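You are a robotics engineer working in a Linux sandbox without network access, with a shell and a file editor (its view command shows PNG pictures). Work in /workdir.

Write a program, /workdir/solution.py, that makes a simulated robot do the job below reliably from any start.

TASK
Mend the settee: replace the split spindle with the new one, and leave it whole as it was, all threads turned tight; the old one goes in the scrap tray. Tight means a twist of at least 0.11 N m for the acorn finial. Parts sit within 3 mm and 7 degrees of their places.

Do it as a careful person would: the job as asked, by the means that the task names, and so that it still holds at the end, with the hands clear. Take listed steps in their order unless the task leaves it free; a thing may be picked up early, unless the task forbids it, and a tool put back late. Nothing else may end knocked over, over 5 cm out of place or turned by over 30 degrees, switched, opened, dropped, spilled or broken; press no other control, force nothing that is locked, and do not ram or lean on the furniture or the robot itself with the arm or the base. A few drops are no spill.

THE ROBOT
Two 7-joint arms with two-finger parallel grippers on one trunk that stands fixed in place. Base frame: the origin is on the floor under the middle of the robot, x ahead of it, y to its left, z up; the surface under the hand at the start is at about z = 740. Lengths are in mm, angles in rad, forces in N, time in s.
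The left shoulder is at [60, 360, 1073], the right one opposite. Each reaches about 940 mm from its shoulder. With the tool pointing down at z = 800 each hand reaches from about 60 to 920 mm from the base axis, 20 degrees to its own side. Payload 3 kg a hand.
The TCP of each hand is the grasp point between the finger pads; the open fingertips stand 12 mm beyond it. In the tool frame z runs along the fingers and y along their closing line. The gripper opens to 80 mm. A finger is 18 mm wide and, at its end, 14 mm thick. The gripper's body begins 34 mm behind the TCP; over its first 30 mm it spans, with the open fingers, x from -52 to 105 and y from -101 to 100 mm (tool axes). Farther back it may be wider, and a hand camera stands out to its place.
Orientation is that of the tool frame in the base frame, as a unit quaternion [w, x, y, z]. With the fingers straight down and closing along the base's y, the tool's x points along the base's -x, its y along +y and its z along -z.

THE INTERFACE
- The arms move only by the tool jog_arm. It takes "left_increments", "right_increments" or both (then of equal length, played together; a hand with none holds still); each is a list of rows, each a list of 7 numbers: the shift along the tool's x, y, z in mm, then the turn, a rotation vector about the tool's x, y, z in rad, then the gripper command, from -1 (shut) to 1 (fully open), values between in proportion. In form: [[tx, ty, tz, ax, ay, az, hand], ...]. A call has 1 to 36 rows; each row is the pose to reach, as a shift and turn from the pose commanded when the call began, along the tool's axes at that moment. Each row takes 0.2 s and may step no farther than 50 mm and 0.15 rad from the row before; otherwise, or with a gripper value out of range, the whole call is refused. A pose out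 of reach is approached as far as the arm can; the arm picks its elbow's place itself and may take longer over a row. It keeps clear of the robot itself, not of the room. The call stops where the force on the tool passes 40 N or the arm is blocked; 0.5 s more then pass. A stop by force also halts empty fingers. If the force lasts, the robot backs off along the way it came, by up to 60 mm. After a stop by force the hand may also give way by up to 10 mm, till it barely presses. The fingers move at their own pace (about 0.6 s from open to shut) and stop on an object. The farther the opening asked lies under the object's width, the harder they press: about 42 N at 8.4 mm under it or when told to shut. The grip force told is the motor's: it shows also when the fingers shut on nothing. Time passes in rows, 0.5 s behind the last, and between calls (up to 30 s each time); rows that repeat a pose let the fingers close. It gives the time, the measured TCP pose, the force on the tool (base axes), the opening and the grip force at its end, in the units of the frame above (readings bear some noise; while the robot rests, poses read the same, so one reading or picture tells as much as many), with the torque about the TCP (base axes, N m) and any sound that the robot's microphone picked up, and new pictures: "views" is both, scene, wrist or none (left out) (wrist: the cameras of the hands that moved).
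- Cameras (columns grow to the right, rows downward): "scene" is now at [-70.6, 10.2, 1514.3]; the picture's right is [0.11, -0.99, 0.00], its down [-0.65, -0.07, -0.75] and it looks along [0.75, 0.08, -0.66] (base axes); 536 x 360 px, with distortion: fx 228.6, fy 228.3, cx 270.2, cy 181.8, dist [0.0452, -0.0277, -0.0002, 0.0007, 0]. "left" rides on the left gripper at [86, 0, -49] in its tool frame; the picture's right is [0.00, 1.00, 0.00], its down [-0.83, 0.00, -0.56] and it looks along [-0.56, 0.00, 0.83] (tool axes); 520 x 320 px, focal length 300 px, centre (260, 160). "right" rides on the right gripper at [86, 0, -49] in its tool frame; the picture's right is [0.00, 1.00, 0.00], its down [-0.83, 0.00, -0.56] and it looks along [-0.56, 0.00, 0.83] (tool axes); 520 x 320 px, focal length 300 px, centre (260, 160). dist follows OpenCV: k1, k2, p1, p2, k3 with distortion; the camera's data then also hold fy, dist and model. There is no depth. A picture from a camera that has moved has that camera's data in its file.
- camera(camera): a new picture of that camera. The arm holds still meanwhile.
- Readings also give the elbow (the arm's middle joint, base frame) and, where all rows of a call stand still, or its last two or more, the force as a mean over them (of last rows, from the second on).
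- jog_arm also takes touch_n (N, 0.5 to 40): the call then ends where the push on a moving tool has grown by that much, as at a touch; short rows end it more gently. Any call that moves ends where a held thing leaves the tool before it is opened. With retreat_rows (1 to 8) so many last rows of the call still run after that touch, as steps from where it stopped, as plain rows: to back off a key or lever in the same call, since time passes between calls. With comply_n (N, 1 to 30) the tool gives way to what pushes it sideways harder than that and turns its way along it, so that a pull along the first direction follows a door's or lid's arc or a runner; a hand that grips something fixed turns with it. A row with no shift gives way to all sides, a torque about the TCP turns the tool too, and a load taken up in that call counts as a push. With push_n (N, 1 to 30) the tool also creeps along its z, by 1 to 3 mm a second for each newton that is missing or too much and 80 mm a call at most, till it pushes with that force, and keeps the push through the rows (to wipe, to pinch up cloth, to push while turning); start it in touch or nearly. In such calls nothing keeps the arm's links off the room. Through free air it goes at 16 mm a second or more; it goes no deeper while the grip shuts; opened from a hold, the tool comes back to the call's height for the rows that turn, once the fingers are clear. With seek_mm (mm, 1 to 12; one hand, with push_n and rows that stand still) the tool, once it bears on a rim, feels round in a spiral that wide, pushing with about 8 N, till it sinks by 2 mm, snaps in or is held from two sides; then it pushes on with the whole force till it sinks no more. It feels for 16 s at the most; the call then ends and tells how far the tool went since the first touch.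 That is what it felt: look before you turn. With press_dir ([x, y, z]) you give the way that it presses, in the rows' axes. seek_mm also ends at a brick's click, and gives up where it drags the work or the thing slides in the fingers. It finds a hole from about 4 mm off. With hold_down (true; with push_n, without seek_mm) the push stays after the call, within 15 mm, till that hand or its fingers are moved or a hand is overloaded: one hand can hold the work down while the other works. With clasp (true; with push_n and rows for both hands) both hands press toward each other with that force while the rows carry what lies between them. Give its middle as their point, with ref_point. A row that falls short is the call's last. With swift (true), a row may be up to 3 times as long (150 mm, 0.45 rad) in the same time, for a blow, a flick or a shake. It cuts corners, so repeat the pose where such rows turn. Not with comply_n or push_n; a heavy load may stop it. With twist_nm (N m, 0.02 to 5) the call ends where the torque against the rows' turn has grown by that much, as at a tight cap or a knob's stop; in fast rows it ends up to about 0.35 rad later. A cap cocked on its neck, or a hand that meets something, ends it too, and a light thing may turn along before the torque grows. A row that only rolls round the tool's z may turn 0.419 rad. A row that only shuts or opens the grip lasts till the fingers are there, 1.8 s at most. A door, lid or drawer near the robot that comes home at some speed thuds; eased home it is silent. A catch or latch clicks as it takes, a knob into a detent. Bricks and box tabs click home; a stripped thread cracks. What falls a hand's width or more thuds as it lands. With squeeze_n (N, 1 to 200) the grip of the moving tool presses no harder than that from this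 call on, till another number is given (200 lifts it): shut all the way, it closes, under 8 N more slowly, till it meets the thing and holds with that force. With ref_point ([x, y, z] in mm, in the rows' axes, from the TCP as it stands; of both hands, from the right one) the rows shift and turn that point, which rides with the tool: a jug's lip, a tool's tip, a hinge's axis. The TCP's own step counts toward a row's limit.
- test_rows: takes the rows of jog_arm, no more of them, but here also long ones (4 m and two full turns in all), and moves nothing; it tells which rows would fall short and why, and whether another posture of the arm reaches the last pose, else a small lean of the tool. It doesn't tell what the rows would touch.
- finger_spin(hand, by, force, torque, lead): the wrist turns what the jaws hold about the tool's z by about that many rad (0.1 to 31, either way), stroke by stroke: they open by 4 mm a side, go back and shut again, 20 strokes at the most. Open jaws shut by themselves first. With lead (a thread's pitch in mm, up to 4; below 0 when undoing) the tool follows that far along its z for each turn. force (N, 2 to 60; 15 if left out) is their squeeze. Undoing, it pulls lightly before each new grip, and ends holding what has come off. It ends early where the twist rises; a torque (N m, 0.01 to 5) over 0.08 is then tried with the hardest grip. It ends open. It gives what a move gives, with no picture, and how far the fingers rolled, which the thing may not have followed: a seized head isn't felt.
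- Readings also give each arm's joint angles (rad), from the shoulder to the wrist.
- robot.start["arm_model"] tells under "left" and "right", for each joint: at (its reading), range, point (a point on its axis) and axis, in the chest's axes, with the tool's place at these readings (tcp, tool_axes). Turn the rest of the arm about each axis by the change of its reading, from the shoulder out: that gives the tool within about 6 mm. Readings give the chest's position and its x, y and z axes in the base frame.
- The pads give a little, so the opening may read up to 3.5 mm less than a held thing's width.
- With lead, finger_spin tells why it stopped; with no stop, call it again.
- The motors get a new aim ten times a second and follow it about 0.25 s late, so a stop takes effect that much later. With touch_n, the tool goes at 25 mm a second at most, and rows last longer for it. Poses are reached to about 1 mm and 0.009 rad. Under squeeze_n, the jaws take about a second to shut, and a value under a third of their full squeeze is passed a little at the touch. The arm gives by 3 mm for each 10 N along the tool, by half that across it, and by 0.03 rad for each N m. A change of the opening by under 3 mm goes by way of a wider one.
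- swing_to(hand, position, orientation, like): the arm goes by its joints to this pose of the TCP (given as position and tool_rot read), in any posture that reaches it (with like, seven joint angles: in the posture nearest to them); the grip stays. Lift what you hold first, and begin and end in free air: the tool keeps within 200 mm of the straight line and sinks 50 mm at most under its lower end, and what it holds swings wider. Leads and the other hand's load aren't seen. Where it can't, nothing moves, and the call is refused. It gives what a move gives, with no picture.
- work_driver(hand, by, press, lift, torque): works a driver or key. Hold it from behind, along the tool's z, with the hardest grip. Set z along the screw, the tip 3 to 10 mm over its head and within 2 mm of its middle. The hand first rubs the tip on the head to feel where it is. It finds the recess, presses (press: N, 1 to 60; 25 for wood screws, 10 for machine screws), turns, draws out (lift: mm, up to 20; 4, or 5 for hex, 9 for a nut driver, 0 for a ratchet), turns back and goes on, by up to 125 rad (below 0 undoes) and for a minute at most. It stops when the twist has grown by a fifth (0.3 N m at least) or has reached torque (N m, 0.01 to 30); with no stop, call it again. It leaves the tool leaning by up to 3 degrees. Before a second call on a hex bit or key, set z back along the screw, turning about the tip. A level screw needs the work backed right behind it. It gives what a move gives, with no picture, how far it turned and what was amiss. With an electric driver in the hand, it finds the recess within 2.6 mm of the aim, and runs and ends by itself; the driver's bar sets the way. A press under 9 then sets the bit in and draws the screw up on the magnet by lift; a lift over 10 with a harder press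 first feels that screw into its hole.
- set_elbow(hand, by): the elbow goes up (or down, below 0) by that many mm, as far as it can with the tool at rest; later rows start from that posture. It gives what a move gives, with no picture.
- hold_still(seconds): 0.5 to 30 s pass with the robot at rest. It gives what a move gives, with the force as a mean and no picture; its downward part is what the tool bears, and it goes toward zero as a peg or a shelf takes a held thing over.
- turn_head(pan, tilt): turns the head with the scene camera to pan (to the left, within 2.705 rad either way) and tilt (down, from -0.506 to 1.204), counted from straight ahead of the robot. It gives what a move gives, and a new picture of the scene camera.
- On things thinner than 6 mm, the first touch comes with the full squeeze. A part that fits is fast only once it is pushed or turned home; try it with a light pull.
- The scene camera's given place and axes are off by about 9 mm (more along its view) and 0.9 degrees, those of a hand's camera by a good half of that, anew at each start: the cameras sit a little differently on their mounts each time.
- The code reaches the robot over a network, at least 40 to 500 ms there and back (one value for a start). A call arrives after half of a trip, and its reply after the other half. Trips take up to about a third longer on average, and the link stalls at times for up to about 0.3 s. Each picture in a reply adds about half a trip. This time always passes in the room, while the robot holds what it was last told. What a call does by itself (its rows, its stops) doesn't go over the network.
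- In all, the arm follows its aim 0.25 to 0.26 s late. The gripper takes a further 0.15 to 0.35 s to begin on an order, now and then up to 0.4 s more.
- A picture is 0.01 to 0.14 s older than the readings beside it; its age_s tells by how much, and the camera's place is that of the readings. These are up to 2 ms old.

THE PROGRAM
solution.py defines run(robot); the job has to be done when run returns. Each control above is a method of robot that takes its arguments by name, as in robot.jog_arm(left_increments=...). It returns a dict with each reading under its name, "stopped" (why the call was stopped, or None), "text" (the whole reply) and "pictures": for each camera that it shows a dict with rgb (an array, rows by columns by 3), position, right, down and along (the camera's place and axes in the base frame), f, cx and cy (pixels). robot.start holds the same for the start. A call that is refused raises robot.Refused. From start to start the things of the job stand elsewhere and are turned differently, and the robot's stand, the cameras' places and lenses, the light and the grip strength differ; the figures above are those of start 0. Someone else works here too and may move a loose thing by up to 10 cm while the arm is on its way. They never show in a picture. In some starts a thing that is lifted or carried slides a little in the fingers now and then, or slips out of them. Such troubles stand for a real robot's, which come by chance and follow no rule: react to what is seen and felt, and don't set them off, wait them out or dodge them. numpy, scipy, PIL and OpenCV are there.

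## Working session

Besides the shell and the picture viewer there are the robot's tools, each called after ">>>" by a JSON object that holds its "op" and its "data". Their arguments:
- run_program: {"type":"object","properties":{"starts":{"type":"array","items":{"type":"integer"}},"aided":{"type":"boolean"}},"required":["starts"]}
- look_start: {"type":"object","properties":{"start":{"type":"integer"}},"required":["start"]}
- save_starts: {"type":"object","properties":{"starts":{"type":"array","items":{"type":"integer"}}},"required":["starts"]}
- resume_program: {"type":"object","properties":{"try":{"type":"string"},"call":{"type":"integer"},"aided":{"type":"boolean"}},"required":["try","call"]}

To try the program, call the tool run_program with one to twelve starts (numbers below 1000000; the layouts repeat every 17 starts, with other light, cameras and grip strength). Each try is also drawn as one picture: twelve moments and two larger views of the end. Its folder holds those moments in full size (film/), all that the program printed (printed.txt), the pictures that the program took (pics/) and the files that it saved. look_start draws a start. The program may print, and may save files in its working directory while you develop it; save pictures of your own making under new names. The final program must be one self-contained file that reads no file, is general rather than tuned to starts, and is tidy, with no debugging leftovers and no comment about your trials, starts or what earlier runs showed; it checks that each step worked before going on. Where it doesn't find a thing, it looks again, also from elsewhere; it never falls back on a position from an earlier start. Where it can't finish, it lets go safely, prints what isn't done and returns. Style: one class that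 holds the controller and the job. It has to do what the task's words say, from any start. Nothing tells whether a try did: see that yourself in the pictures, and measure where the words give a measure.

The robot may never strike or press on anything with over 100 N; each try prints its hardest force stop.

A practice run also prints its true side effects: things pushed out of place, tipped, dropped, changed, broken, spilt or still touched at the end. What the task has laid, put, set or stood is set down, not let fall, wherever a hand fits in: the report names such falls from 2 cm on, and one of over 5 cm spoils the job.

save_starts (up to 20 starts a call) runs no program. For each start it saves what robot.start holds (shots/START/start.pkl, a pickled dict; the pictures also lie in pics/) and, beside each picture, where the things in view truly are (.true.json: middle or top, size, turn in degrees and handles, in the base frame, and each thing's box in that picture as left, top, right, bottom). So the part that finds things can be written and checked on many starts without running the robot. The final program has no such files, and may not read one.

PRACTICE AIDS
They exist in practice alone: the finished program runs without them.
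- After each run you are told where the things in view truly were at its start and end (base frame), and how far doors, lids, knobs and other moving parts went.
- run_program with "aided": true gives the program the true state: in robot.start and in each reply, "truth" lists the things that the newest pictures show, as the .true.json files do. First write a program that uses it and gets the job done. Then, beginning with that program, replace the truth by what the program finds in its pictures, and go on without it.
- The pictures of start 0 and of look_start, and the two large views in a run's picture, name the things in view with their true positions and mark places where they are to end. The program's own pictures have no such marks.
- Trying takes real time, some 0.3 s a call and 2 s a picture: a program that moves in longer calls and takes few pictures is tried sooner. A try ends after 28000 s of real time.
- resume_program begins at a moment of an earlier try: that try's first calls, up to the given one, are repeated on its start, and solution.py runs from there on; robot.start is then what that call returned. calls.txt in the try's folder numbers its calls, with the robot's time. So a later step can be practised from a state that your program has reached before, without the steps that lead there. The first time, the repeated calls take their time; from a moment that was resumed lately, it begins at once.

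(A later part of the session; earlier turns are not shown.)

```bash
cd /workdir; cat src/a_head.py src/b_geom.py src/c_model.py
```

```text
"""Mend the settee: swap its split arm spindle for the new one.

One finial is eased and the other taken off.  That frees the arm rest to be lifted off the
split spindle and swung aside on its post, with the bobbin and the crest rail left in place.
The spindles are swapped, and the same steps are then taken backwards.

Parts are located by fitting a 3-D model of them to the colour edges in the hand cameras'
pictures; the same fit calibrates those cameras.  Lengths are in mm and angles in rad.
"""
from collections import Counter, namedtuple
from functools import lru_cache, partial
from itertools import chain, permutations, product

import cv2
import numpy as np
from numpy.linalg import inv, norm
from scipy import ndimage
from scipy.spatial.transform import Rotation

# ---------------------------------------------------------------------------- geometry

UP = np.array([0.0, 0.0, 1.0])
COMPASS = np.arange(16) * np.pi / 8


def unit(v):
    v = np.asarray(v, float)
    return v / norm(v, axis=-1, keepdims=True)


def wrap(angle):
    return (angle + np.pi) % (2 * np.pi) - np.pi


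def heading_of(v):
    return np.arctan2(v[1], v[0])


def turn(x=0.0, y=0.0, z=0.0):
    """The rotation matrix of a rotation vector."""
    return cv2.Rodrigues(np.array([x, y, z], float))[0]


def frame(position=(0, 0, 0), R=np.eye(3)):
    T = np.eye(4)
    T[:3, :3], T[:3, 3] = R, position
    return T


def nudge(six):
    """The pose change given by a shift and a rotation vector."""
    return frame(six[:3], turn(*six[3:]))


def change(start, end):
    """The shift and rotation vector that lead from one pose to another, in the first's axes."""
    T = inv(start) @ end
    return np.concatenate([T[:3, 3], Rotation.from_matrix(T[:3, :3]).as_rotvec()])


def apply(T, points):
    return np.asarray(points, float) @ T[:3, :3].T + T[:3, 3]


def raised(T, height):
    return frame(T[:3, 3] + height * UP, T[:3, :3])


def backed(T, distance):
    """A tool pose drawn back along its fingers."""
    return T @ frame(-distance * UP)


def tool_at(position, heading, lean=0.0):
    """A tool pose with the fingers down, leant so that they point towards the heading."""
    return frame(position, turn(z=heading) @ turn(y=np.pi - lean))


def upright_over(grasp, place, heading):
    """The tool pose that holds a thing upright at a place, with the hand on a heading."""
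    return frame(place, turn(z=heading + np.pi / 2 - heading_of(grasp[:3, 1]))) @ grasp


def descents(poses):
    """For each tool pose, the run of poses that leads straight down to it."""
    return [[raised(pose, height) for height in (60, 25, 0)] for pose in poses]


def lattice(*axes):
    return np.array(np.meshgrid(*axes, indexing="ij"), float).reshape(len(axes), -1).T


def places_around(centre, span, step):
    """Points on a level square grid."""
    offsets = np.arange(-span, span + 0.1, step)
    return centre + lattice(offsets, offsets, [0])


def ring(radius, height=0.0, count=12):
    a = np.arange(count) * 2 * np.pi / count
    return np.column_stack([radius * np.cos(a), radius * np.sin(a), np.full(count, height)])


# ---------------------------------------------------------------------------- the parts

Shape = namedtuple("Shape", "rings low high rounding holds")
Piece = namedtuple("Piece", "name shape paint pose")
BLUE, PLAIN, WARM, HIDDEN = 1, 0, -1, 9     # the first three: the sign of blue minus red


def lathe(*profile):
    """A turned shape, from (height, radius) pairs."""
    z, r = np.array(profile, float).T
    rings = np.array([ring(radius, height, 24) for height, radius in profile])
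    return Shape(rings, rings.min((0, 1)), rings.max((0, 1)), r.max(),
                 lambda P: np.hypot(P[..., 0], P[..., 1]) <= np.interp(P[..., 2], z, r))


def plank(x, y, z, cut=0.0):
    """A box over three ranges, with its upright corners cut off by so much."""
    (x0, x1), (y0, y1) = sorted(x), sorted(y)
    corners = [(x0, y0), (x1, y0), (x1, y1), (x0, y1)]
    if cut:
        corners = [(x0 + cut, y0), (x1 - cut, y0), (x1, y0 + cut), (x1, y1 - cut),
                   (x1 - cut, y1), (x0 + cut, y1), (x0, y1 - cut), (x0, y0 + cut)]
    rings = np.array([[(*corner, height) for corner in corners] for height in z], float)
    return Shape(rings, rings.min((0, 1)), rings.max((0, 1)), cut,
                 lambda P: np.minimum(P[..., 0] - x0, x1 - P[..., 0])
                 + np.minimum(P[..., 1] - y0, y1 - P[..., 1]) >= cut)


def parts(shape, paint, places=((0, 0, 0),), R=np.eye(3)):
    return [(shape, paint, frame(place, R)) for place in places]


def spindle(paint):
    body = lathe((-23, 7.5), (-19.2, 7.5), (-15.8, 6), (-6, 9.5), (6, 9.5), (15.8, 6),
                 (19.2, 7.5), (23, 7.5))
    return (parts(body, paint) + parts(lathe((-34, 2.6), (-32.5, 4), (-23, 4)), WARM)
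            + parts(lathe((23, 4), (32.5, 4), (34, 2.6)), WARM))


# The settee's origin lies under the middle of its seat; x runs to its right, y to its back.
SIDES = {"left": -1, "right": 1}
SEAT_TOP, TENON, PITCH = 84, 11, 1.25
LEG = lathe((0, 6), (40, 10.7), (51, 7.4), (57.5, 9.7), (68, 9.7))
STUB = lathe((0, 8.3), (3.6, 8.3), (7, 6.4), (14, 10.6), (21.5, 11), (39, 6.4), (42.5, 8.4),
             (46, 8.4))
ROD = lathe((0, 5.9), (4, 5.9), (8, 4.8), (39, 7.9), (69, 7.9), (100, 4.8), (104, 5.9), (108, 5.9))
BOBBIN = lathe((0, 9), (3.7, 9), (7.5, 6.9), (18.4, 9.9), (31.6, 9.9), (42.5, 6.9), (46.3, 9),
               (50, 9))
FINIAL = lathe((-20, 10.5), (-16, 10.5), (-12.4, 8.6), (-7.5, 14), (4.3, 14), (15, 3))
PARTS = {
    "settee": parts(plank((-122, 122), (-56, 56), (68, SEAT_TOP)), BLUE)
    + parts(LEG, BLUE, lattice([-100, 100], [-42, 42], [0]))
    + parts(lathe((-42, 3.9), (42, 3.9)), BLUE, lattice([-100, 100], [0], [36]), turn(x=np.pi / 2))
    + parts(lathe((-100, 3.9), (100, 3.9)), BLUE, [(0, 0, 36)], turn(y=np.pi / 2))
    + parts(ROD, BLUE, lattice([-63, -21, 21, 63], [40], [SEAT_TOP]))
    + parts(STUB, BLUE, lattice([-105, 105], [40], [SEAT_TOP]))
    + parts(lathe((130, 4), (222, 4)), PLAIN, lattice([-105, 105], [40], [0])),
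    "crest rail": parts(plank((-127, 127), (-11, 11), (-11, 11)), BLUE),
    "split spindle": spindle(PLAIN),
    "new spindle": spindle(BLUE),
    "scrap tray": parts(plank((-65, 65), (-2, 2), (0, 26)), HIDDEN, lattice([0], [-48, 48], [0]))
    + parts(plank((-2, 2), (-50, 50), (0, 26)), HIDDEN, lattice([-63, 63], [0], [0])),
}
SEATS = {"crest rail": frame((0, 40, 203))}     # where each part sits on the whole settee
for word, sign in SIDES.items():
    for kind, made_of, y, z in (
            ("spindle", spindle(BLUE), -40, 107),
            ("arm rest", parts(plank((-13, 13), (-96, 16), (-6, 6), 7), BLUE), 40, 136),
            ("bobbin", parts(BOBBIN, WARM), 40, 142),
            ("finial", parts(FINIAL, WARM), 40, 234)):
        PARTS[f"{word} {kind}"] = made_of
        SEATS[f"{word} {kind}"] = frame((105 * sign, y, z))

# Marks are groups of (cue, weight, points): what a thing's pictures should show, and where.
SETTEE_MARKS = (
    ("blue", 1.0, np.vstack([lattice([-100, -35, 35, 100], [-40, 25], [80]),
                             lattice([-110, -55, 0, 55, 110], [40], [203]),
                             lattice([-63, -21, 21, 63], [40], [140]),
                             lattice([-105, 105], [-35, 10], [136])])),
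    ("yellow", 0.8, lattice([-105, 105], [40], [167, 230])),
    ("blue", -0.5, np.vstack([lattice([-150, 150], [-40, 40], [76]),
                              lattice([-70, 70], [-85, 85], [76])])))
TRAY_RIM = np.vstack([lattice(np.linspace(-50, 50, 6), [-45, 45], [18]),
                      lattice([-60, 60], np.linspace(-35, 35, 5), [18])])
TRAY_MARKS = (("dark", 1.0, TRAY_RIM), ("dark", -0.5, TRAY_RIM[::2] * (1.4, 1.5, 0)),
              ("dark", -0.4, lattice([-25, 25], [-10, 10], [4])))
SHEET, SHEET_LEAN = plank((0, 150), (-240, 240), (-100, 310)), frame(R=turn(y=0.52))
SHEET_FOOT = lattice([0], np.linspace(-195, 195, 14), [0])
SHEET_MARKS = (("paper", 0.7, apply(SHEET_LEAN, SHEET_FOOT + 8 * UP)),
               ("paper", 0.3, apply(SHEET_LEAN, lattice([0], [-200, -100, 0, 100, 200], [60, 140, 220]))),
               ("paper", -0.8, SHEET_FOOT - (9, 0, 0)), ("paper", -0.2, lattice([5], [-230, 230], [0])))
SPOT_MARKS = (("bare", 1.0, np.vstack([ring(12, count=4), ring(35, count=10), ring(60, count=16)])),)
SPINDLE_CORE = np.vstack([lattice([0], [0], [-20, -11, 11, 20]), ring(6, count=4)])
SPINDLE_HALO = np.vstack([ring(17, -15, 6), ring(17, 15, 6), lattice([0], [0], [-42, 42])])
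SPINDLE_TIPS = lattice([0], [0], [-31, -27, 27, 31])
NEW_MARKS = (("blue", 1.0, SPINDLE_CORE), ("blue", -0.7, SPINDLE_HALO), ("wood", 0.3, SPINDLE_TIPS))
SPLIT_MARKS = (("wood", 1.0, SPINDLE_TIPS), ("wood", -0.7, SPINDLE_HALO),
               ("blue", -0.5, SPINDLE_CORE), ("dark", 0.3, SPINDLE_CORE))
FINIAL_MARKS = (("yellow", 1.0, np.vstack([ring(8, -18, 4), ring(11, -2, 6), [(0, 0, 11)]])),
                ("yellow", -0.7, np.vstack([ring(20, -2, 8), ring(13, 14, 4), ring(6, -26, 3)])))
MARKS = {"new spindle": NEW_MARKS, "split spindle": SPLIT_MARKS,
         "left finial": FINIAL_MARKS, "right finial": FINIAL_MARKS}
```

```bash
cd /workdir; cat src/d_vision.py src/e_arm.py
```

```text
# ---------------------------------------------------------------------------- pictures

View = namedtuple("View", "camera rgb tone cues pose focal centre dist blinds")


def colour_cues(rgb):
    """Maps, from 0 to 1, of what is blue, yellow, bare wood, paper, a dark line or plain table."""
    rgb = cv2.GaussianBlur(rgb, (0, 0), 0.7) + 8
    greyish = np.ptp(rgb, axis=2) < 0.3 * rgb.max(2)
    cast = np.median(unit(rgb[greyish]), axis=0) if greyish.any() else np.ones(3)
    red, green, blue = np.moveaxis(rgb / cast, 2, 0)
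    chroma = (blue - red) / (blue + red)
    light = rgb.mean(2)
    bright = np.log(light / np.median(light))
    shade = 1 - light / cv2.morphologyEx(light, cv2.MORPH_CLOSE, np.ones((17, 17)))
    cues = {"blue": (chroma - 0.07) / 0.09,
            "yellow": np.minimum(-chroma - 0.25, (green - blue) / (green + blue) - 0.17) / 0.1,
            "wood": (-chroma - 0.08) / 0.12,
            "paper": np.minimum(bright / 0.5, 2 - np.abs(chroma) / 0.08),
            "dark": shade / 0.5,
            "bare": 2 - np.max([np.abs(chroma) / 0.06, shade / 0.12, np.abs(bright) / 0.45], axis=0)}
    return {name: np.clip(cue, 0, 1).astype(np.float32) for name, cue in cues.items()}


def make_view(camera, picture, blinds=()):
    """A picture with its camera's data; blinds are pieces that block the sight."""
    rgb = picture["rgb"].astype(np.float32)
    axes = np.column_stack([picture["right"], picture["down"], picture["along"]])
    return View(camera, rgb, rgb[..., 2] - rgb[..., 0], colour_cues(rgb),
                frame(picture["position"], Rotation.from_matrix(axes).as_matrix()),
                np.array([picture["f"], picture.get("fy", picture["f"])]),
                np.array([picture["cx"], picture["cy"]]) - 0.5,
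                np.array(picture.get("dist", np.zeros(5)), float), list(blinds))


def project(view, points):
    """The pixels of points; those behind the camera fall far outside the picture."""
    local = (np.asarray(points, float) - view.pose[:3, 3]) @ view.pose[:3, :3]
    flat = local[..., :2] / np.maximum(local[..., 2:], 1e-3)
    if view.dist.any():
        r2 = np.minimum((flat ** 2).sum(-1, keepdims=True), 2.5)
        flat = flat * (1 + view.dist[0] * r2 + view.dist[1] * r2 ** 2 + view.dist[4] * r2 ** 3)
    return flat * view.focal + view.centre


def rays(view, pixels):
    """The directions in which pixels look."""
    flat = (np.asarray(pixels, float).reshape(-1, 2) - view.centre) / view.focal
    if view.dist.any():
        flat = cv2.undistortPoints(flat[:, None], np.eye(3), view.dist)[:, 0]
    return np.column_stack([flat, np.ones(len(flat))]) @ view.pose[:3, :3].T


def in_picture(view, pixels, border=0):
    rows, columns = view.tone.shape
    return ((pixels >= border) & (pixels <= np.array([columns, rows]) - 1 - border)).all(-1)


def sample(image, pixels):
    return ndimage.map_coordinates(image, [pixels[..., 1], pixels[..., 0]], order=1, mode="nearest")


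def first_hits(eye, ways, pieces):
    """For each ray, the number of the piece that it meets first (or -1), and how far along."""
    which, depth = np.full(len(ways), -1), np.full(len(ways), np.inf)
    for number, piece in enumerate(pieces):
        R = piece.pose[:3, :3]
        local = ways @ R + 1e-12
        start = np.broadcast_to((eye - piece.pose[:3, 3]) @ R, local.shape)
        a, b = (piece.shape.low - start) / local, (piece.shape.high - start) / local
        enter, leave = np.minimum(a, b).max(1), np.maximum(a, b).min(1)
        near = np.flatnonzero((enter < leave) & (enter > 0) & (enter < depth))
        along = enter[near, None] + (leave - enter)[near, None] * np.linspace(0, 1, 20)
        inside = piece.shape.holds(start[near, None] + along[..., None] * local[near, None])
        met = np.where(inside, along, np.inf).min(1)
        nearer = met < depth[near]
        which[near[nearer]], depth[near[nearer]] = number, met[nearer]
    return which, depth


def body_of(name):
    return vertices([Piece(name, *part) for part in PARTS[name]])


def right_way_up(name, grasp):
    """A grasp on a part; the end of a spindle that is nearer the fingertips counts as its foot."""
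    return frame(R=turn(x=np.pi)) @ grasp if "spindle" in name and grasp[2, 2] > 0 else grasp


def attitudes(name):
    """How a turned part can rest on the table: the height of its origin, and its turns."""
    body, headings = body_of(name), COMPASS[:8 if "spindle" in name else 16]
    return [(-body[:, 2].min(), [np.eye(3)]),
            (body[:, 0].max(), [turn(z=a) @ turn(y=np.pi / 2) for a in headings])]


def vertices(pieces):
    return np.vstack([apply(piece.pose, piece.shape.rings.reshape(-1, 3)) for piece in pieces])


def covered(view, pieces):
    """A mask of the pixels that the pieces and the view's blinds cover, with a small margin."""
    mask = np.zeros(view.tone.shape, np.uint8)
    for piece in list(pieces) + view.blinds:
        corners = vertices([piece])
        if ((corners - view.pose[:3, 3]) @ view.pose[:3, 2]).min() > 1:
            hull = cv2.convexHull(np.clip(project(view, corners), -9e3, 9e3).astype(np.int32))
            cv2.fillConvexPoly(mask, hull, 1)
    return cv2.dilate(mask, np.ones((9, 9))) > 0


def sweep(views, marks, places, turns, known=()):
    """The best score of the marks at each place, and the turn that gives it.

    Pixels covered by the known pieces have no say.
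    """
    sums = np.zeros((2, len(marks), len(turns), len(places)), np.float32)
    for view in views:
        free = np.pad(~covered(view, known), 1)
        for m, (cue, _, points) in enumerate(marks):
            maps = np.array([np.pad(view.cues[cue], 1) * free, free])
            for t, R in enumerate(turns):
                pixels = project(view, places + (points @ R.T)[:, None]) + 1.5
                column, row = np.clip(pixels, 0, np.array(free.shape[::-1]) - 1).astype(int).T
                sums[:, m, t] += maps[:, row, column].mean(2)
    scores = np.tensordot([weight for _, weight, _ in marks], sums[0] / (sums[1] + 0.3), 1)
    return scores.max(0), np.array(turns)[scores.argmax(0)]


def peaks(views, marks, places, turns, known=(), count=1):
    """The best scores of a sweep, well apart from each other, each with its pose."""
    scores, best_turns = sweep(views, marks, places, turns, known)
    found = []
    for _ in range(count):
        k = scores.argmax()
        found.append((scores[k], frame(places[k], best_turns[k])))
        scores[norm(places - places[k], axis=1) < 50] = -np.inf
    return found


def rim_edges(piece, eye):
    """The mesh edges that lie on a piece's outline, as pairs of vertex numbers."""
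    rings = piece.shape.rings
    eye = (eye - piece.pose[:3, 3]) @ piece.pose[:3, :3]
    normals = np.cross(np.roll(rings, -1, 1)[:-1] - rings[:-1], rings[1:] - rings[:-1])
    faces = np.vstack([eye[2] < rings[:1, :, 2], ((eye - rings[:-1]) * normals).sum(-1) > 0,
                       eye[2] > rings[-1:, :, 2]])
    number = np.arange(rings[..., 0].size).reshape(rings.shape[:2])
    around = faces[:-1] != faces[1:]
    upward = (faces != np.roll(faces, 1, 1))[1:-1]
    return np.vstack([np.column_stack([number[around], np.roll(number, -1, 1)[around]]),
                      np.column_stack([number[:-1][upward], number[1:][upward]])])


def outline(view, pieces, spacing=2.5):
    """Points on the model's visible colour edges.

    Each has its mesh edge, its share along that, its pixel, the outward normal there,
    the number of its piece, and the sign of the step in tone from outside to inside.
    """
    eye = view.pose[:3, 3]
    starts = np.cumsum([0] + [piece.shape.rings[..., 0].size for piece in pieces])
    found = [rim_edges(piece, eye) + start for piece, start in zip(pieces, starts)]
    edges = np.vstack(found)
    owner = np.repeat(np.arange(len(pieces)), [len(part) for part in found])
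    corners = vertices(pieces)
    span = np.diff(project(view, corners[edges]), axis=1)[:, 0]
    total = np.cumsum(np.minimum(norm(span, axis=1), 900))
    marks = np.arange(spacing / 2, total[-1], spacing)
    k = np.searchsorted(total, marks)
    share = ((total[k] - marks) / np.diff(total, prepend=0)[k])[:, None]
    pixels = project(view, corners[edges[k, 0]] * share + corners[edges[k, 1]] * (1 - share))
    keep = in_picture(view, pixels, 4)
    k, share, pixels = k[keep], share[keep], pixels[keep]
    normals = unit(span[k]) @ [[0, 1], [-1, 0]]
    beside = pixels + np.array([-3.0, -0.8, 0.8, 3.0])[:, None, None] * normals
    scene = list(pieces) + view.blinds
    hits = first_hits(eye, rays(view, beside), scene)[0].reshape(4, -1)
    flip = hits[1] != owner[k]
    normals[flip], hits[:, flip] = -normals[flip], hits[::-1, flip]
    paint = np.array([piece.paint for piece in scene] + [PLAIN])[hits]
    keep = ((hits[1] == owner[k]) & (paint[1] != paint[2]) & (paint != HIDDEN).all(0)
            & (paint[0] == paint[1]) & (paint[2] == paint[3]))
    return (edges[k][keep], share[keep], pixels[keep], normals[keep], owner[k][keep],
            np.sign(paint[1] - paint[2])[keep])


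def edge_offsets(view, pixels, normals, signs, reach):
    """How far out along each normal the expected step in tone lies, and how strong it is."""
    steps = np.arange(-reach - 3, reach + 3.1, 0.5)
    line = pixels[:, None] + steps[:, None] * normals[:, None]
    across = (normals @ [[0, 1], [-1, 0]])[:, None]
    tone = sum(sample(view.tone, line + side * across) for side in (-1, 0, 1)) / 3
    slope = -2 * signs[:, None] * ndimage.gaussian_filter1d(tone, 1.6, axis=1, order=1)
    merit = slope * np.exp(-0.5 * (steps / reach) ** 2)
    k = merit[:, 6:-6].argmax(1) + 6
    before, peak, after = (slope[np.arange(len(k)), k + side] for side in (-1, 0, 1))
    nudge = np.clip(0.5 * (before - after) / np.minimum(before - 2 * peak + after, -1e-6), -1, 1)
    real = peak + 0.05 * np.abs(peak) >= np.maximum(before, after)
    return steps[k] + 0.5 * nudge, np.where(real, peak, 0)


Fit = namedtuple("Fit", "x found expected")


def fit_model(build, spread, reaches):
    """Find the numbers x, each within about its spread of 0, for which the model matches.

    build(x) gives the pieces and the views.  The result counts, for each name of a piece,
    the outline points that were expected and those that were found.
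    """
    def misfits(x):
        pieces, views = build(x)
        corners, out = vertices(pieces), []
        for view, (edges, share, normals, seen) in zip(views, matches):
            points = corners[edges[:, 0]] * share + corners[edges[:, 1]] * (1 - share)
            out.append(((project(view, points) - seen) * normals).sum(1))
        return np.concatenate(out)

    x = np.zeros(len(spread))
    for reach in reaches:
        (pieces, views), matches, strengths, names = build(x), [], [], []
        for view in views:
            edges, share, pixels, normals, owner, signs = outline(view, pieces)
            offset, strength = edge_offsets(view, pixels, normals, signs, reach)
            matches.append((edges, share, normals, pixels + offset[:, None] * normals))
            strengths.extend(strength)
            names.extend(pieces[number].name for number in owner)
        trust = np.clip((np.array(strengths) - 2.5) / 8, 0, 1)
        for _ in range(3):
            miss = misfits(x)
            slopes = np.column_stack([misfits(x + 0.01 * step) - miss
                                      for step in np.diag(spread)]) / 0.01
            weight = trust / (1 + (miss / (0.3 * reach)) ** 2) / (0.5 * reach) ** 2
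            x = x - spread * np.linalg.solve((slopes.T * weight) @ slopes + np.eye(len(x)),
                                             slopes.T @ (weight * miss) + x / spread)
    good = (np.array(strengths) > 3.5) & (np.abs(misfits(x)) < 1.5)
    return Fit(x, Counter(name for name, found in zip(names, good) if found), Counter(names))


def match(fit, *names):
    """The share of the named things' outline that was found."""
    return sum(fit.found[name] for name in names) / (sum(fit.expected[name] for name in names) + 5)


# ---------------------------------------------------------------------------- the arms

HANDS = ("left", "right")
CAMERA_AT, CAMERA_DIP = np.array([86.0, 0.0, -49.0]), 0.9725    # the dip with the fingers down
PALM = np.vstack([lattice([-14, 14], np.linspace(-89, 89, 11), [-48, -70, -91], [14]),
                  lattice([-39], [-6, 6], [-52, -72], [13]),
                  lattice([0], [-62, 62], [-128], [34]),
                  [(90, 0, -58, 24), (55, 0, -65, 20), (0, 0, -135, 50), (0, 0, -210, 55)]])
FINGER = np.array([(-3, 7, 5, 7), (3, 7, 5, 7), (0, 9, -6, 10), (0, 12, -17, 12), (0, 14, -28, 13)])
HAND_BULK = lathe((-300, 120), (12, 120))


def hand_balls(opening):
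    """Balls (x, y, z, radius) that cover a hand, in its tool frame."""
    finger = FINGER + (0, opening / 2, 0, 0)
    return np.vstack([PALM, finger, finger * (1, -1, 1, 1)])


def balls_of(pieces):
    """Balls that cover turned pieces."""
    return np.array([(*apply(piece.pose, (0, 0, z)), r) for piece in pieces
                     for r, _, z in piece.shape.rings[:, 0]]).reshape(-1, 4)


def gaps(centres, radii, pieces):
    """How far each ball stays from the nearest piece."""
    nearest = np.full(centres.shape[:-1], np.inf)
    for piece in pieces:
        low, high, rounding = piece.shape.low, piece.shape.high, piece.shape.rounding
        out = np.abs(apply(inv(piece.pose), centres) - (low + high) / 2) - (high - low) / 2
        aside = norm(np.maximum(out[..., :2] + rounding, 0), axis=-1) - rounding
        nearest = np.minimum(nearest, np.hypot(np.maximum(aside, 0), np.maximum(out[..., 2], 0)))
    return nearest - radii


def viewpoint(target, distance, heading, dip):
    """The tool pose whose camera looks at a point along a heading, so far below the horizon."""
    along = turn(z=heading) @ (np.cos(dip), 0, -np.sin(dip))
    return tool_at(target - distance * along, heading, CAMERA_DIP - dip) @ frame(-CAMERA_AT)


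def rolls(angle, lead, grip):
    """Rows that roll the tool about its z and go along it by the lead with each turn."""
    return [[0, 0, lead * a / (2 * np.pi), 0, 0, a, grip]
            for a in np.linspace(0, angle, int(abs(angle) / 0.415) + 2)[1:]]


def forward(model, q):
    """Joint points, joint axes and tool poses for a batch of joint angles (chest frame)."""
    R, t = np.tile(np.eye(3), (len(q), 1, 1)), np.zeros((len(q), 3))
    points, axes = [], []
    for j, (point, axis) in enumerate(zip(np.array(model["point"]), unit(model["axis"]))):
        points.append(R @ point + t)
        axes.append(R @ axis)
        R = R @ Rotation.from_rotvec(np.outer(q[:, j] - model["at"][j], axis)).as_matrix()
        t = points[-1] - R @ point
    tools = np.tile(np.eye(4), (len(q), 1, 1))
    tools[:, :3, :3], tools[:, :3, 3] = R @ np.array(model["tool_axes"]).T, R @ model["tcp"] + t
    return np.stack(points, 1), np.stack(axes, 1), tools


def inverse(model, poses):
    """Elbow-up joint angles for a batch of tool poses (chest frame), and their ease.

    The ease is the angle left to the nearest limit or singular posture; -1 out of reach.
    """
    low, high = np.array(model["range"]).T
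    bearing = heading_of((poses[:, :3, 3] - model["point"][0]).T)
    heading = heading_of(poses[:, :2, 1].T) - np.pi / 2
    sense, middle = np.sign(model["axis"][0][2]), (low[6] + high[6]) / 2
    q = np.tile([0.0, 0.2, 0.0, 1.7, 0.0, 1.2, 0.0], (len(poses), 1))
    q[:, 0], q[:, 6] = bearing * sense, middle + wrap((bearing - heading) * sense - middle)
    for step in range(36):
        points, axes, tools = forward(model, q)
        twist = Rotation.from_matrix(poses[:, :3, :3] @ tools[:, :3, :3].transpose(0, 2, 1))
        error = np.hstack([(poses - tools)[:, :3, 3] / 400, twist.as_rotvec()])
        J = np.concatenate([np.cross(axes, tools[:, None, :3, 3] - points) / 400, axes], 2)
        solver = J @ inv(J.transpose(0, 2, 1) @ J + 1e-3 * np.eye(6))
        pull = -q * [0.0, 0.0, 0.5, 0.0, 0.08, 0.0, 0.0] * (step < 28)
        move = pull + np.einsum("nji,ni->nj", solver, error - np.einsum("nji,nj->ni", J, pull))
        q = np.clip(q + np.clip(move, -0.3, 0.3), low + 0.05, high - 0.05)
    low[3], high[3], low[5] = 0.5, 2.88, 0.12
    ease = np.minimum(q - low, high - q).min(1)
    return q, np.where(norm(error, axis=1) < 3e-3, ease, -1)
```

```bash
cd /workdir; cat src/f_control.py
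```

```text
# ---------------------------------------------------------------------------- the job

TABLE = 740.0
HOMES = {hand: tool_at((400, -500 * sign, 1160), 0.85 * sign) for hand, sign in SIDES.items()}
HOVER = 60          # the hand waits this far from a grasp while it takes its last look
CLUTTER = 40        # the height allowed for things on the table that are not in the model
BERTH = 28          # the room kept around everything while travelling
REACH = 775         # from the shoulder, with the fingers straight down over a finial
WOUND = 2.55        # the wrist rolls this far to either side in a stroke
TIGHT = 0.125       # N m, with a margin over the twist that the finials need
ATTEMPTS = 6        # at each step
SWUNG = 0.9         # the arm rest stands aside by this angle

# Spreads: how far a thing may be from where it is thought to be (shifts, then turns).
SLID = (6, 6, 0, 0, 0, 0.04)
RISEN = (0, 0, 3, 0, 0, 0)
MOUNT = (4, 4, 4, 0.01, 0.01, 0.01)


class Mender:
    """The controller of both arms, a model of the things on the table, and the job."""

    def __init__(self, robot):
        self.robot, self.now = robot, robot.start
        self.arms = robot.start["arm_model"]
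        self.aims = {hand: self.tool(hand) for hand in HANDS}
        self.grips = {hand: 1.0 for hand in HANDS}
        self.hand = "right"         # the one that is at work; the other stays at home
        self.table = TABLE
        self.poses = {f"{camera} camera": np.eye(4) for camera in ("scene", *HANDS)}
        self.parents = {}           # for each known thing: "settee", a hand, or None for the table
        self.sign = 0               # the side of the split spindle
        self.arm_rest = self.bobbin = self.finial = self.far_finial = self.socket = None
        self.first_place = None     # where the settee belongs
        self.failures = 0           # of the step under way; each makes the choices more varied
        self.chance = np.random.default_rng(0)
        self.sheet = []             # the instruction sheet behind the work, as an obstacle

    # ------------------------------------------------------------------------ moving

    def call(self, control, **arguments):
        self.now = getattr(self.robot, control)(**arguments)
        return self.now["stopped"]

    def tool(self, hand):
        w, x, y, z = self.now[f"{hand}_tool_rot"]
        return frame(self.now[f"{hand}_position"], Rotation.from_quat([x, y, z, w]).as_matrix())

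    def opening(self, hand):
        return self.now[f"{hand}_opening"]

    def chest(self):
        return frame(self.now["chest position"], np.transpose(self.now["chest axes"]))

    def from_shoulder(self, hand, point):
        return point - apply(self.chest(), self.arms[hand]["point"][0])

    def solve(self, hand, poses):
        return inverse(self.arms[hand], inv(self.chest()) @ np.reshape(poses, (-1, 4, 4)))

    def play(self, rows, **options):
        """Run rows of the working hand; False if they were stopped or fell short."""
        hand = self.hand
        stopped = self.call("jog_arm", **{f"{hand}_increments": np.array(rows).tolist()}, **options)
        arrived = not stopped and "out of reach" not in self.now["text"]
        self.aims[hand] = self.aims[hand] @ nudge(rows[-1][:6]) if arrived else self.tool(hand)
        self.grips[hand] = rows[-1][6]
        return arrived

    def glide(self, *poses, step=30, **options):
        """Move the tool in straight lines through the poses; False if it was stopped."""
        path = [self.aims[self.hand]]
        for pose in poses:
            start, move = path[-1], change(path[-1], pose)
            count = int(max(norm(move[:3]), norm(move[3:]) * 250) / step) + 1
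            path += [start @ nudge(move * k / count) for k in range(1, count + 1)]
        return all(self.play([[*change(self.aims[self.hand], pose), self.grips[self.hand]]
                              for pose in path[first:first + 36]], **options)
                   for first in range(1, len(path), 36))

    def settle(self, pose):
        """Move to a pose, and work off what the arm falls short by."""
        for _ in range(4):
            if not self.glide(pose, step=15):
                raise RuntimeError("the hand was stopped on its way")
            error = change(pose, self.tool(self.hand))
            if norm(error[:3]) < 0.6 and norm(error[3:]) < 0.006:
                return
            self.aims[self.hand] = pose @ nudge(0.6 * error)

    def grip(self, opening):
        self.play([[0, 0, 0, 0, 0, 0, opening / 40 - 1]])

    def wrist(self):
        """How far the wrist is rolled about the tool's z, from the middle of its range."""
        model = self.arms[self.hand]
        sense = np.sign(np.dot(model["axis"][6], model["tool_axes"][2]))
        return sense * (self.now[f"{self.hand}_joint angles"][6] - np.mean(model["range"][6]))

    def roll(self, angle, lead=PITCH, **options):
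        """Turn the shut fingers clockwise, following a thread; False if that was stopped."""
        return self.play(rolls(angle, lead, -1), **options)

    def regrip(self, wrist):
        """Loosen the fingers round a finial, wind the wrist to an angle, and shut them again."""
        rows = [[0, 0, 0, 0, 0, 0, 0]] + rolls(wrist - self.wrist(), 0, 0)
        if not self.play(rows + [[*rows[-1][:6], -1]]) or not 23 < self.opening(self.hand) < 30:
            raise RuntimeError("the fingers did not close on the finial")

    def room(self, hand, q, balls, obstacles):
        """The tool poses at some joint angles, and the gap of each ball of the hand and forearm."""
        points, axes, tools = forward(self.arms[hand], q)
        forearm = np.hstack([np.linspace(points[:, 3], points[:, 5], 5, axis=1),
                             points[:, 5:6] + axes[:, 5:6] * [[-78], [78]]])
        forearm, tools = apply(self.chest(), forearm), self.chest() @ tools
        centres = balls[:, :3] @ tools[:, :3, :3].transpose(0, 2, 1) + tools[:, None, :3, 3]
        return tools, gaps(np.hstack([centres, forearm]), np.append(balls[:, 3], [65] * 4 + [56, 52, 52]), obstacles)

    def rate(self, hand, options, opening, without=(), clutter=0, least=1.5):
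        """The cost of each option, a run of tool poses; infinite where the hand can't follow it."""
        options = np.array(options)
        count, length = options.shape[:2]
        q, ease = self.solve(hand, options)
        ease = ease.reshape(count, length).min(1)
        smooth = (np.abs(np.diff(q.reshape(count, length, 7), axis=1)) < 1.3).all((1, 2))
        able = (ease > 0.12) & smooth
        costs = np.full(count, np.inf)
        if able.any():
            gap = self.room(hand, q[np.repeat(able, length)], hand_balls(opening),
                            self.obstacles(hand, without, clutter))[1].reshape(able.sum(), -1)
            tight = (np.clip(1 - gap / (least + 20), 0, 1) ** 3).sum(1) / length
            strain = np.clip(1 - ease[able] / 0.6, 0, 1) ** 2
            costs[able] = np.where(gap.min(1) > least, tight + 3 * strain, np.inf)
        across = np.maximum(SIDES[hand] * options[:, -1, 1, 3] - 100, 0) / 150
        return costs + across + 0.4 * self.failures * self.chance.random(count)

    def choose(self, options, opening, costs=0.0, hands=HANDS, **limits):
        """Put the hand to work that has the cheapest option, and give that option's number."""
        totals = np.array([self.rate(hand, options, opening, **limits) + costs
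                           + 0.2 * (hand != self.hand) for hand in hands])
        if not np.isfinite(totals).any():
            raise RuntimeError("no hand can get there")
        which, number = np.unravel_index(totals.argmin(), totals.shape)
        self.use(hands[which])
        return number

    def route(self, goal):
        """Joint angles and tool poses to swing through, clear of everything, up to a goal."""
        hand = self.hand
        held = [piece._replace(pose=inv(self.tool(hand)) @ piece.pose)
                for piece in self.pieces(self.held())]
        balls = np.vstack([hand_balls(self.opening(hand)), balls_of(held)])
        obstacles = self.obstacles(hand, self.held(), CLUTTER)
        poses = [self.tool(hand), goal]
        poses += [away(pose, distance) for pose in poses for away in (raised, backed)
                  for distance in (50, 130, 250)]
        poses += [HOMES[hand], tool_at((480, 0, 1170), 0)]
        q, ease = self.solve(hand, poses)
        if ease[1] < 0:
            raise RuntimeError("the place is out of reach")
        q[0] = self.now[f"{hand}_joint angles"]
        needs = np.full(len(q), float(BERTH))
        needs[:2] = np.minimum(self.room(hand, q[:2], balls, obstacles)[1].min(1) - 2, BERTH)

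        @lru_cache(None)
        def clear(a, b, widening):
            way = np.linspace(q[a], q[b], int(np.abs(q[a] - q[b]).max() / 0.05) + 8)
            tools, gap = self.room(hand, way, balls, obstacles)
            path = tools[:, :3, 3]
            need = np.minimum(needs[a] + widening * norm(path - path[0], axis=1),
                              needs[b] + widening * norm(path - path[-1], axis=1))
            bulge = norm(path - np.linspace(path[0], path[-1], len(path)), axis=1).max()
            return ((gap.min(1) >= np.minimum(need, BERTH)).all() and bulge < 180
                    and path[:, 2].min() > path[[0, -1], 2].min() - 35)

        stops = [k for k in range(2, len(q)) if ease[k] > 0.1]
        for widening, count in product((0.08, 0.025), range(4)):
            ways = [(0, *between, 1) for between in permutations(stops, count)]
            for way in sorted(ways, key=lambda way: norm(np.diff(q[list(way)], axis=0), axis=1).sum()):
                if all(clear(a, b, widening) for a, b in zip(way, way[1:])):
                    return [(q[k], poses[k]) for k in way[1:]]
        raise RuntimeError("there is no free way for the arm")

    def go(self, goal):
        """Travel to a pose in free air."""
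        if (np.abs(change(self.tool(self.hand), goal)) < (1, 1, 1, 0.01, 0.01, 0.01)).all():
            return
        for q, pose in self.route(goal):
            x, y, z, w = Rotation.from_matrix(pose[:3, :3]).as_quat().tolist()
            stopped = self.call("swing_to", hand=self.hand, position=pose[:3, 3].tolist(),
                                orientation=[w, x, y, z], like=q.tolist())
            self.aims[self.hand] = self.tool(self.hand)
            if stopped:
                raise RuntimeError(stopped)

    def use(self, hand):
        if hand != self.hand:
            self.go(HOMES[self.hand])
            self.hand = hand

    # ------------------------------------------------------------------------ the model

    def base_of(self, parent, poses):
        return self.tool(parent) if parent in HANDS else poses.get(parent, np.eye(4))

    def where(self, name, poses=None):
        poses = poses or self.poses
        return self.base_of(self.parents[name], poses) @ poses[name]

    def note(self, name, pose, parent=None):
        """Record a thing's pose (base frame), and what it moves with."""
        self.poses[name], self.parents[name] = inv(self.base_of(parent, self.poses)) @ pose, parent

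    def held(self):
        return [name for name, parent in self.parents.items() if parent == self.hand]

    def fitted(self):
        return ["settee"] + [name for name, parent in self.parents.items() if parent == "settee"]

    def pieces(self, names, poses=None):
        places = {name: self.where(name, poses) for name in names}
        return [Piece(name, shape, paint, place @ offset) for name, place in places.items()
                for shape, paint, offset in PARTS[name]]

    def others(self, names, poses=None):
        return self.pieces([name for name in self.parents if name not in names], poses)

    def obstacles(self, hand, without=(), clutter=0):
        """The known things, the table, the other hand, and the unknown room around the work."""
        wide, tall = (-3000, 3000), (0, self.table + 255)
        blocks = [plank(wide, wide, (0, self.table + clutter) if self.parents else tall)]
        if self.parents:
            corners = vertices(self.others([]))
            low, high = corners.min(0), corners.max(0)
            blocks.append(plank((high[0] + (160 if self.sheet else 75), 3000), wide, tall))
            for margin, heights in ((200, (0, self.table + 110)), (400, tall)):
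                blocks += [plank(wide, (high[1] + margin, 3000), heights),
                           plank(wide, (-3000, low[1] - margin), heights)]
        other = self.tool(HANDS[hand == "left"]) if hand == self.hand else HOMES[self.hand]
        return (self.others(without) + self.sheet + [Piece("hand", HAND_BULK, HIDDEN, other)]
                + [Piece("room", block, HIDDEN, np.eye(4)) for block in blocks])

    # ------------------------------------------------------------------------ looking

    def picture(self, camera=None):
        camera = camera or self.hand
        picture, blinds = self.robot.camera(camera=camera)["pictures"][camera], []
        if camera in HANDS:
            half = self.opening(camera) / 2
            blinds = [Piece("finger", plank((-12, 12), (side * (half - 2), side * (half + 32)), (-45, 14)),
                            HIDDEN, self.tool(camera)) for side in (-1, 1)]
        return make_view(f"{camera} camera", picture, blinds)

    def look(self, target, distance, heading, dip):
        """A picture of a point, from as near to the wished viewpoint as the hand gets."""
        tweaks = lattice([0, 0.3, 0.7], [0, -0.4, 0.4, -0.9, 0.9, -1.5, 1.5], [0, -0.2, 0.25, 0.55])
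        poses = [viewpoint(target, distance * (1 + far), heading + aside, min(dip + down, 1.5))
                 for far, aside, down in tweaks]
        eyes = np.array([apply(pose, CAMERA_AT) for pose in poses])
        hidden = first_hits(eyes, target - eyes, self.others(self.held()))[1] < 0.8
        costs = np.abs(tweaks) @ (2, 1, 2) + 1.5 * hidden
        self.go(poses[self.choose([[pose] for pose in poses], self.opening(self.hand), costs,
                                  [self.hand], without=self.held(), clutter=CLUTTER, least=BERTH)])
        view = self.picture()
        return view._replace(blinds=view.blinds + [piece._replace(paint=HIDDEN)
                                                   for piece in self.pieces(self.held())])

    def look_around(self, target, distance, *angles):
        """Pictures from (heading, dip) pairs, the headings counted from the arm's own bearing."""
        bearing = heading_of(self.from_shoulder(self.hand, target))
        return [self.look(target, distance, bearing + aside, dip) for aside, dip in angles]

    def mounted(self, views, poses=None):
        return [view._replace(pose=view.pose @ (poses or self.poses)[view.camera]) for view in views]

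    def refit(self, views, spreads, reaches=(14, 7, 4, 2)):
        """Correct the poses of things, or the mounts of cameras, by some views."""
        table = np.array(list(spreads.values()), float)
        absent = [name for name in self.held() if name not in spreads]

        def corrected(x):
            moves, poses = np.zeros_like(table), dict(self.poses)
            moves[table > 0] = x
            for name, move in zip(spreads, moves):
                T = poses[name]
                poses[name] = frame(T[:3, 3] + move[:3], turn(*move[3:]) @ T[:3, :3])
            return poses

        def build(x):
            poses = corrected(x)
            return self.others(absent, poses), self.mounted(views, poses)

        fit = fit_model(build, table[table > 0], reaches)
        self.poses = corrected(fit.x)
        return fit

    def search(self, views, marks, places, turns, without, count=1):
        return peaks(self.mounted(views), marks, places, turns,
                     self.others([*without, *self.held()]), count)

    def table_places(self, step):
        places = lattice(np.arange(260, 940, step), np.arange(-520, 520, step), [self.table])
        return places[gaps(places, 0, self.sheet) > 0]

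    def overviews(self):
        """Fresh pictures of the whole table, then of its parts from other places."""
        for hand in sorted(HANDS, key=lambda hand: hand != self.hand):
            if not self.held():
                self.use(hand)
                self.go(HOMES[hand])
        yield [self.picture(camera) for camera in ("scene", *HANDS)]
        for x, y in ((700, 0), (600, -250), (600, 250), (420, 0)):
            if not self.held():
                self.use("left" if y > 0 else "right")
            yield self.look_around(np.array([x, y, self.table]), 480, (-0.5, 1.1), (0.5, 1.3))
```

```bash
cd /workdir; cat src/g_find.py
```

```text
    # ------------------------------------------------------------------------ finding things

    def follow_settee(self, views, spreads=None):
        """Fit the settee to wide views, with a search if it has moved far; False if that fails."""
        spreads, before = {"settee": SLID, **(spreads or {})}, dict(self.poses)
        for span in (0, 130):
            if span:
                pose = before["settee"]
                turns = [turn(z=a) @ pose[:3, :3] for a in np.arange(-9, 10) * 0.08]
                [(_, pose)] = self.search(views, SETTEE_MARKS, places_around(pose[:3, 3], span, 6.5),
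                                          turns, self.fitted())
                self.note("settee", pose)
            if match(self.refit(views, spreads), "settee", "crest rail") > 0.6:
                if self.first_place is not None and norm((self.poses["settee"] - before["settee"])[:3, 3]) > 35:
                    self.first_place = self.poses["settee"] @ inv(before["settee"]) @ self.first_place
                return True
            self.poses = dict(before)
        return False

    def find_settee(self):
        """Find the settee and calibrate both hand cameras on it; gives the views taken."""
        self.parents, self.sheet = {}, []
        for views in self.overviews():
            [(score, pose)] = self.search(views, SETTEE_MARKS, self.table_places(16),
                                          [turn(z=a) for a in np.arange(24) * np.pi / 12], [])
            if score > 0.6:
                break
        else:
            raise RuntimeError("the settee is nowhere to be seen")
        self.note("settee", pose)
        for name, seat in SEATS.items():
            self.note(name, pose @ seat, "settee")
        standing, views = (6, 6, 3, 0, 0, 0.04), []
        for hand, sign in SIDES.items():
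            self.use(hand)
            wide = self.look_around(apply(self.where("settee"), (0, 0, 130)), 350,
                                    (-0.6 * sign, 0.9), (0, 1.35), (0.8 * sign, 0.75))
            if not self.follow_settee(wide, {"settee": standing, f"{hand} camera": MOUNT}):
                raise RuntimeError("what was seen is not the settee")
            views += wide + [self.look_at_settee((105 * sign, 40, 200), 160, 0.4 * sign, 0.6),
                             self.look_at_settee((105 * sign, -30, 110), 170, 0.8 * sign, 0.35)]
        fit = self.refit(views, {"settee": standing, "left camera": MOUNT, "right camera": MOUNT},
                         (6, 4, 2, 2))
        if match(fit, "settee", "crest rail") < 0.65:
            raise RuntimeError("the views of the settee do not agree")
        self.table = self.where("settee")[2, 3]
        return views

    def find_sheet(self, views):
        places = lattice(np.arange(650, 1100, 8), np.arange(-400, 600, 25), [self.table])
        [(score, pose)] = self.search(views, SHEET_MARKS, places,
                                      [turn(z=a) for a in np.arange(-5, 6) * 0.05], [])
        if score > 0.25:
            self.sheet = [Piece("sheet", SHEET, HIDDEN, pose @ frame((-10, 0, 0)) @ SHEET_LEAN)]

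    def facing(self):
        """The heading of someone who stands before the settee."""
        return heading_of(self.where("settee")[:3, 1])

    def look_at_settee(self, point, distance, aside, dip):
        return self.look(apply(self.where("settee"), point), distance, self.facing() + aside, dip)

    def blueness(self, views, name):
        """How blue a spindle looks, where the views show it."""
        pieces, values = self.others([]), []
        for view in self.mounted(views):
            pixels = project(view, apply(self.where(name), lattice([0], [0], range(-9, 10, 3))))
            pixels = pixels[in_picture(view, pixels, 3)]
            hits = first_hits(view.pose[:3, 3], rays(view, pixels), pieces + view.blinds)[0]
            own = [0 <= hit < len(pieces) and pieces[hit].name == name for hit in hits]
            values.extend(sample(view.cues["blue"], pixels[own]))
        if len(values) < 3:
            raise RuntimeError(f"the {name} is hidden")
        return np.mean(values)

    def find(self, name, views=None):
        """Find a loose thing: in the views given or near its last place, then anywhere."""
        if views is None:
            last = np.append(self.where(name)[:2, 3], self.table)
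            self.nearer_hand(last)
            views = self.look_around(last, 380, (-0.4, 1.1), (0.5, 1.25))
        for seen in chain([views], self.overviews()):
            if name == "scrap tray":
                guesses = self.search(seen, TRAY_MARKS, self.table_places(8),
                                      [turn(z=a) for a in np.arange(12) * np.pi / 12], [name], 3)
            else:
                guesses = self.search_part(seen, name, self.table_places(6), 2)
            if any(score > 0.15 and self.examine(name, pose) for score, pose in guesses):
                return
        raise RuntimeError(f"the {name} is nowhere to be seen")

    def search_part(self, views, name, places, count=1):
        """The best scores and poses for a part that stands or lies at one of some places."""
        return sorted((guess for height, turns in attitudes(name) for guess in self.search(
            views, MARKS[name], places + height * UP, turns, [name, "scrap tray"], count)),
            key=lambda guess: -guess[0])

    def nearer_hand(self, point):
        if not self.held():
            self.use(min(HANDS, key=lambda hand: norm(self.from_shoulder(hand, point))
                         + 100 * (hand != self.hand)))

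    def examine(self, name, guess):
        """Take a closer look at what may be a loose thing, and note it; False if it is not."""
        self.nearer_hand(guess[:3, 3])
        self.note(name, guess)
        if name == "scrap tray":
            return self.follow_tray(self.look_around(guess[:3, 3], 340, (0, 1.3)))
        views = self.look_around(guess[:3, 3], 230, (-0.55, 0.75), (0.55, 0.75))
        places = places_around(np.append(guess[:2, 3], self.table), 36, 3)
        fits = []
        for _, pose in self.search_part(views, name, places):
            self.note(name, pose)
            fit = self.refit(views, {name: (6, 6, 2, 0, 0, 0.15 * self.lies(name))}, (7, 4, 2))
            fits.append((match(fit, name), self.where(name)))
        share, pose = max(fits, key=lambda fit: fit[0])
        self.note(name, pose)
        return share > 0.55

    def lies(self, name):
        return abs(self.where(name)[2, 2]) < 0.5

    def follow_tray(self, views):
        """Correct the place of the tray by some views; False if it is not about there."""
        guess = self.where("scrap tray")
        turns = [turn(z=a) @ guess[:3, :3] for a in np.arange(-6, 7) * 0.05]
        [(score, pose)] = self.search(views, TRAY_MARKS, places_around(guess[:3, 3], 30, 2), turns,
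                                      ["scrap tray"])
        if score > 0.35:
            self.note("scrap tray", pose)
        return score > 0.35

    def free_spots(self):
        """Bare places on the table, near the settee, where the finial can wait; the best first."""
        post = self.where(self.finial)[:3, 3]
        middle = apply(self.where("settee"), (100 * self.sign, -120, 0))
        views = self.mounted(self.look_around(middle, 480, (-0.4, 1.2), (0.4, 1.35)))
        places = places_around(middle, 270, 30)
        bare = sweep(views, SPOT_MARKS, places, [np.eye(3)], self.others([]))[0]
        apart = gaps(places + 20 * UP, 0, self.others([]))
        good = (bare > bare.max() - 0.12) & (bare > 0.6) & (apart > 80)
        if not good.any():
            raise RuntimeError("there is no free place for the finial")
        costs = norm(places - post, axis=1) / 200 - 5 * bare - np.minimum(apart, 140) / 60
        return places[good][np.argsort(costs[good])[:90]]

    def survey(self):
        views = self.find_settee()
        blue = {word: self.blueness(views, f"{word} spindle") for word in SIDES}
        split, sound = sorted(blue, key=blue.get)
        if blue[sound] - blue[split] < 0.4:
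            raise RuntimeError("it is unclear which spindle is split")
        self.sign, self.socket = SIDES[split], SEATS[f"{split} spindle"]
        self.arm_rest, self.bobbin = f"{split} arm rest", f"{split} bobbin"
        self.finial, self.far_finial = f"{split} finial", f"{sound} finial"
        self.note("split spindle", self.where(f"{split} spindle"), "settee")
        del self.parents[f"{split} spindle"]
        self.first_place = self.where("settee")
        self.find_sheet(views)
        self.find("scrap tray", views)
        self.find("new spindle", views)
```

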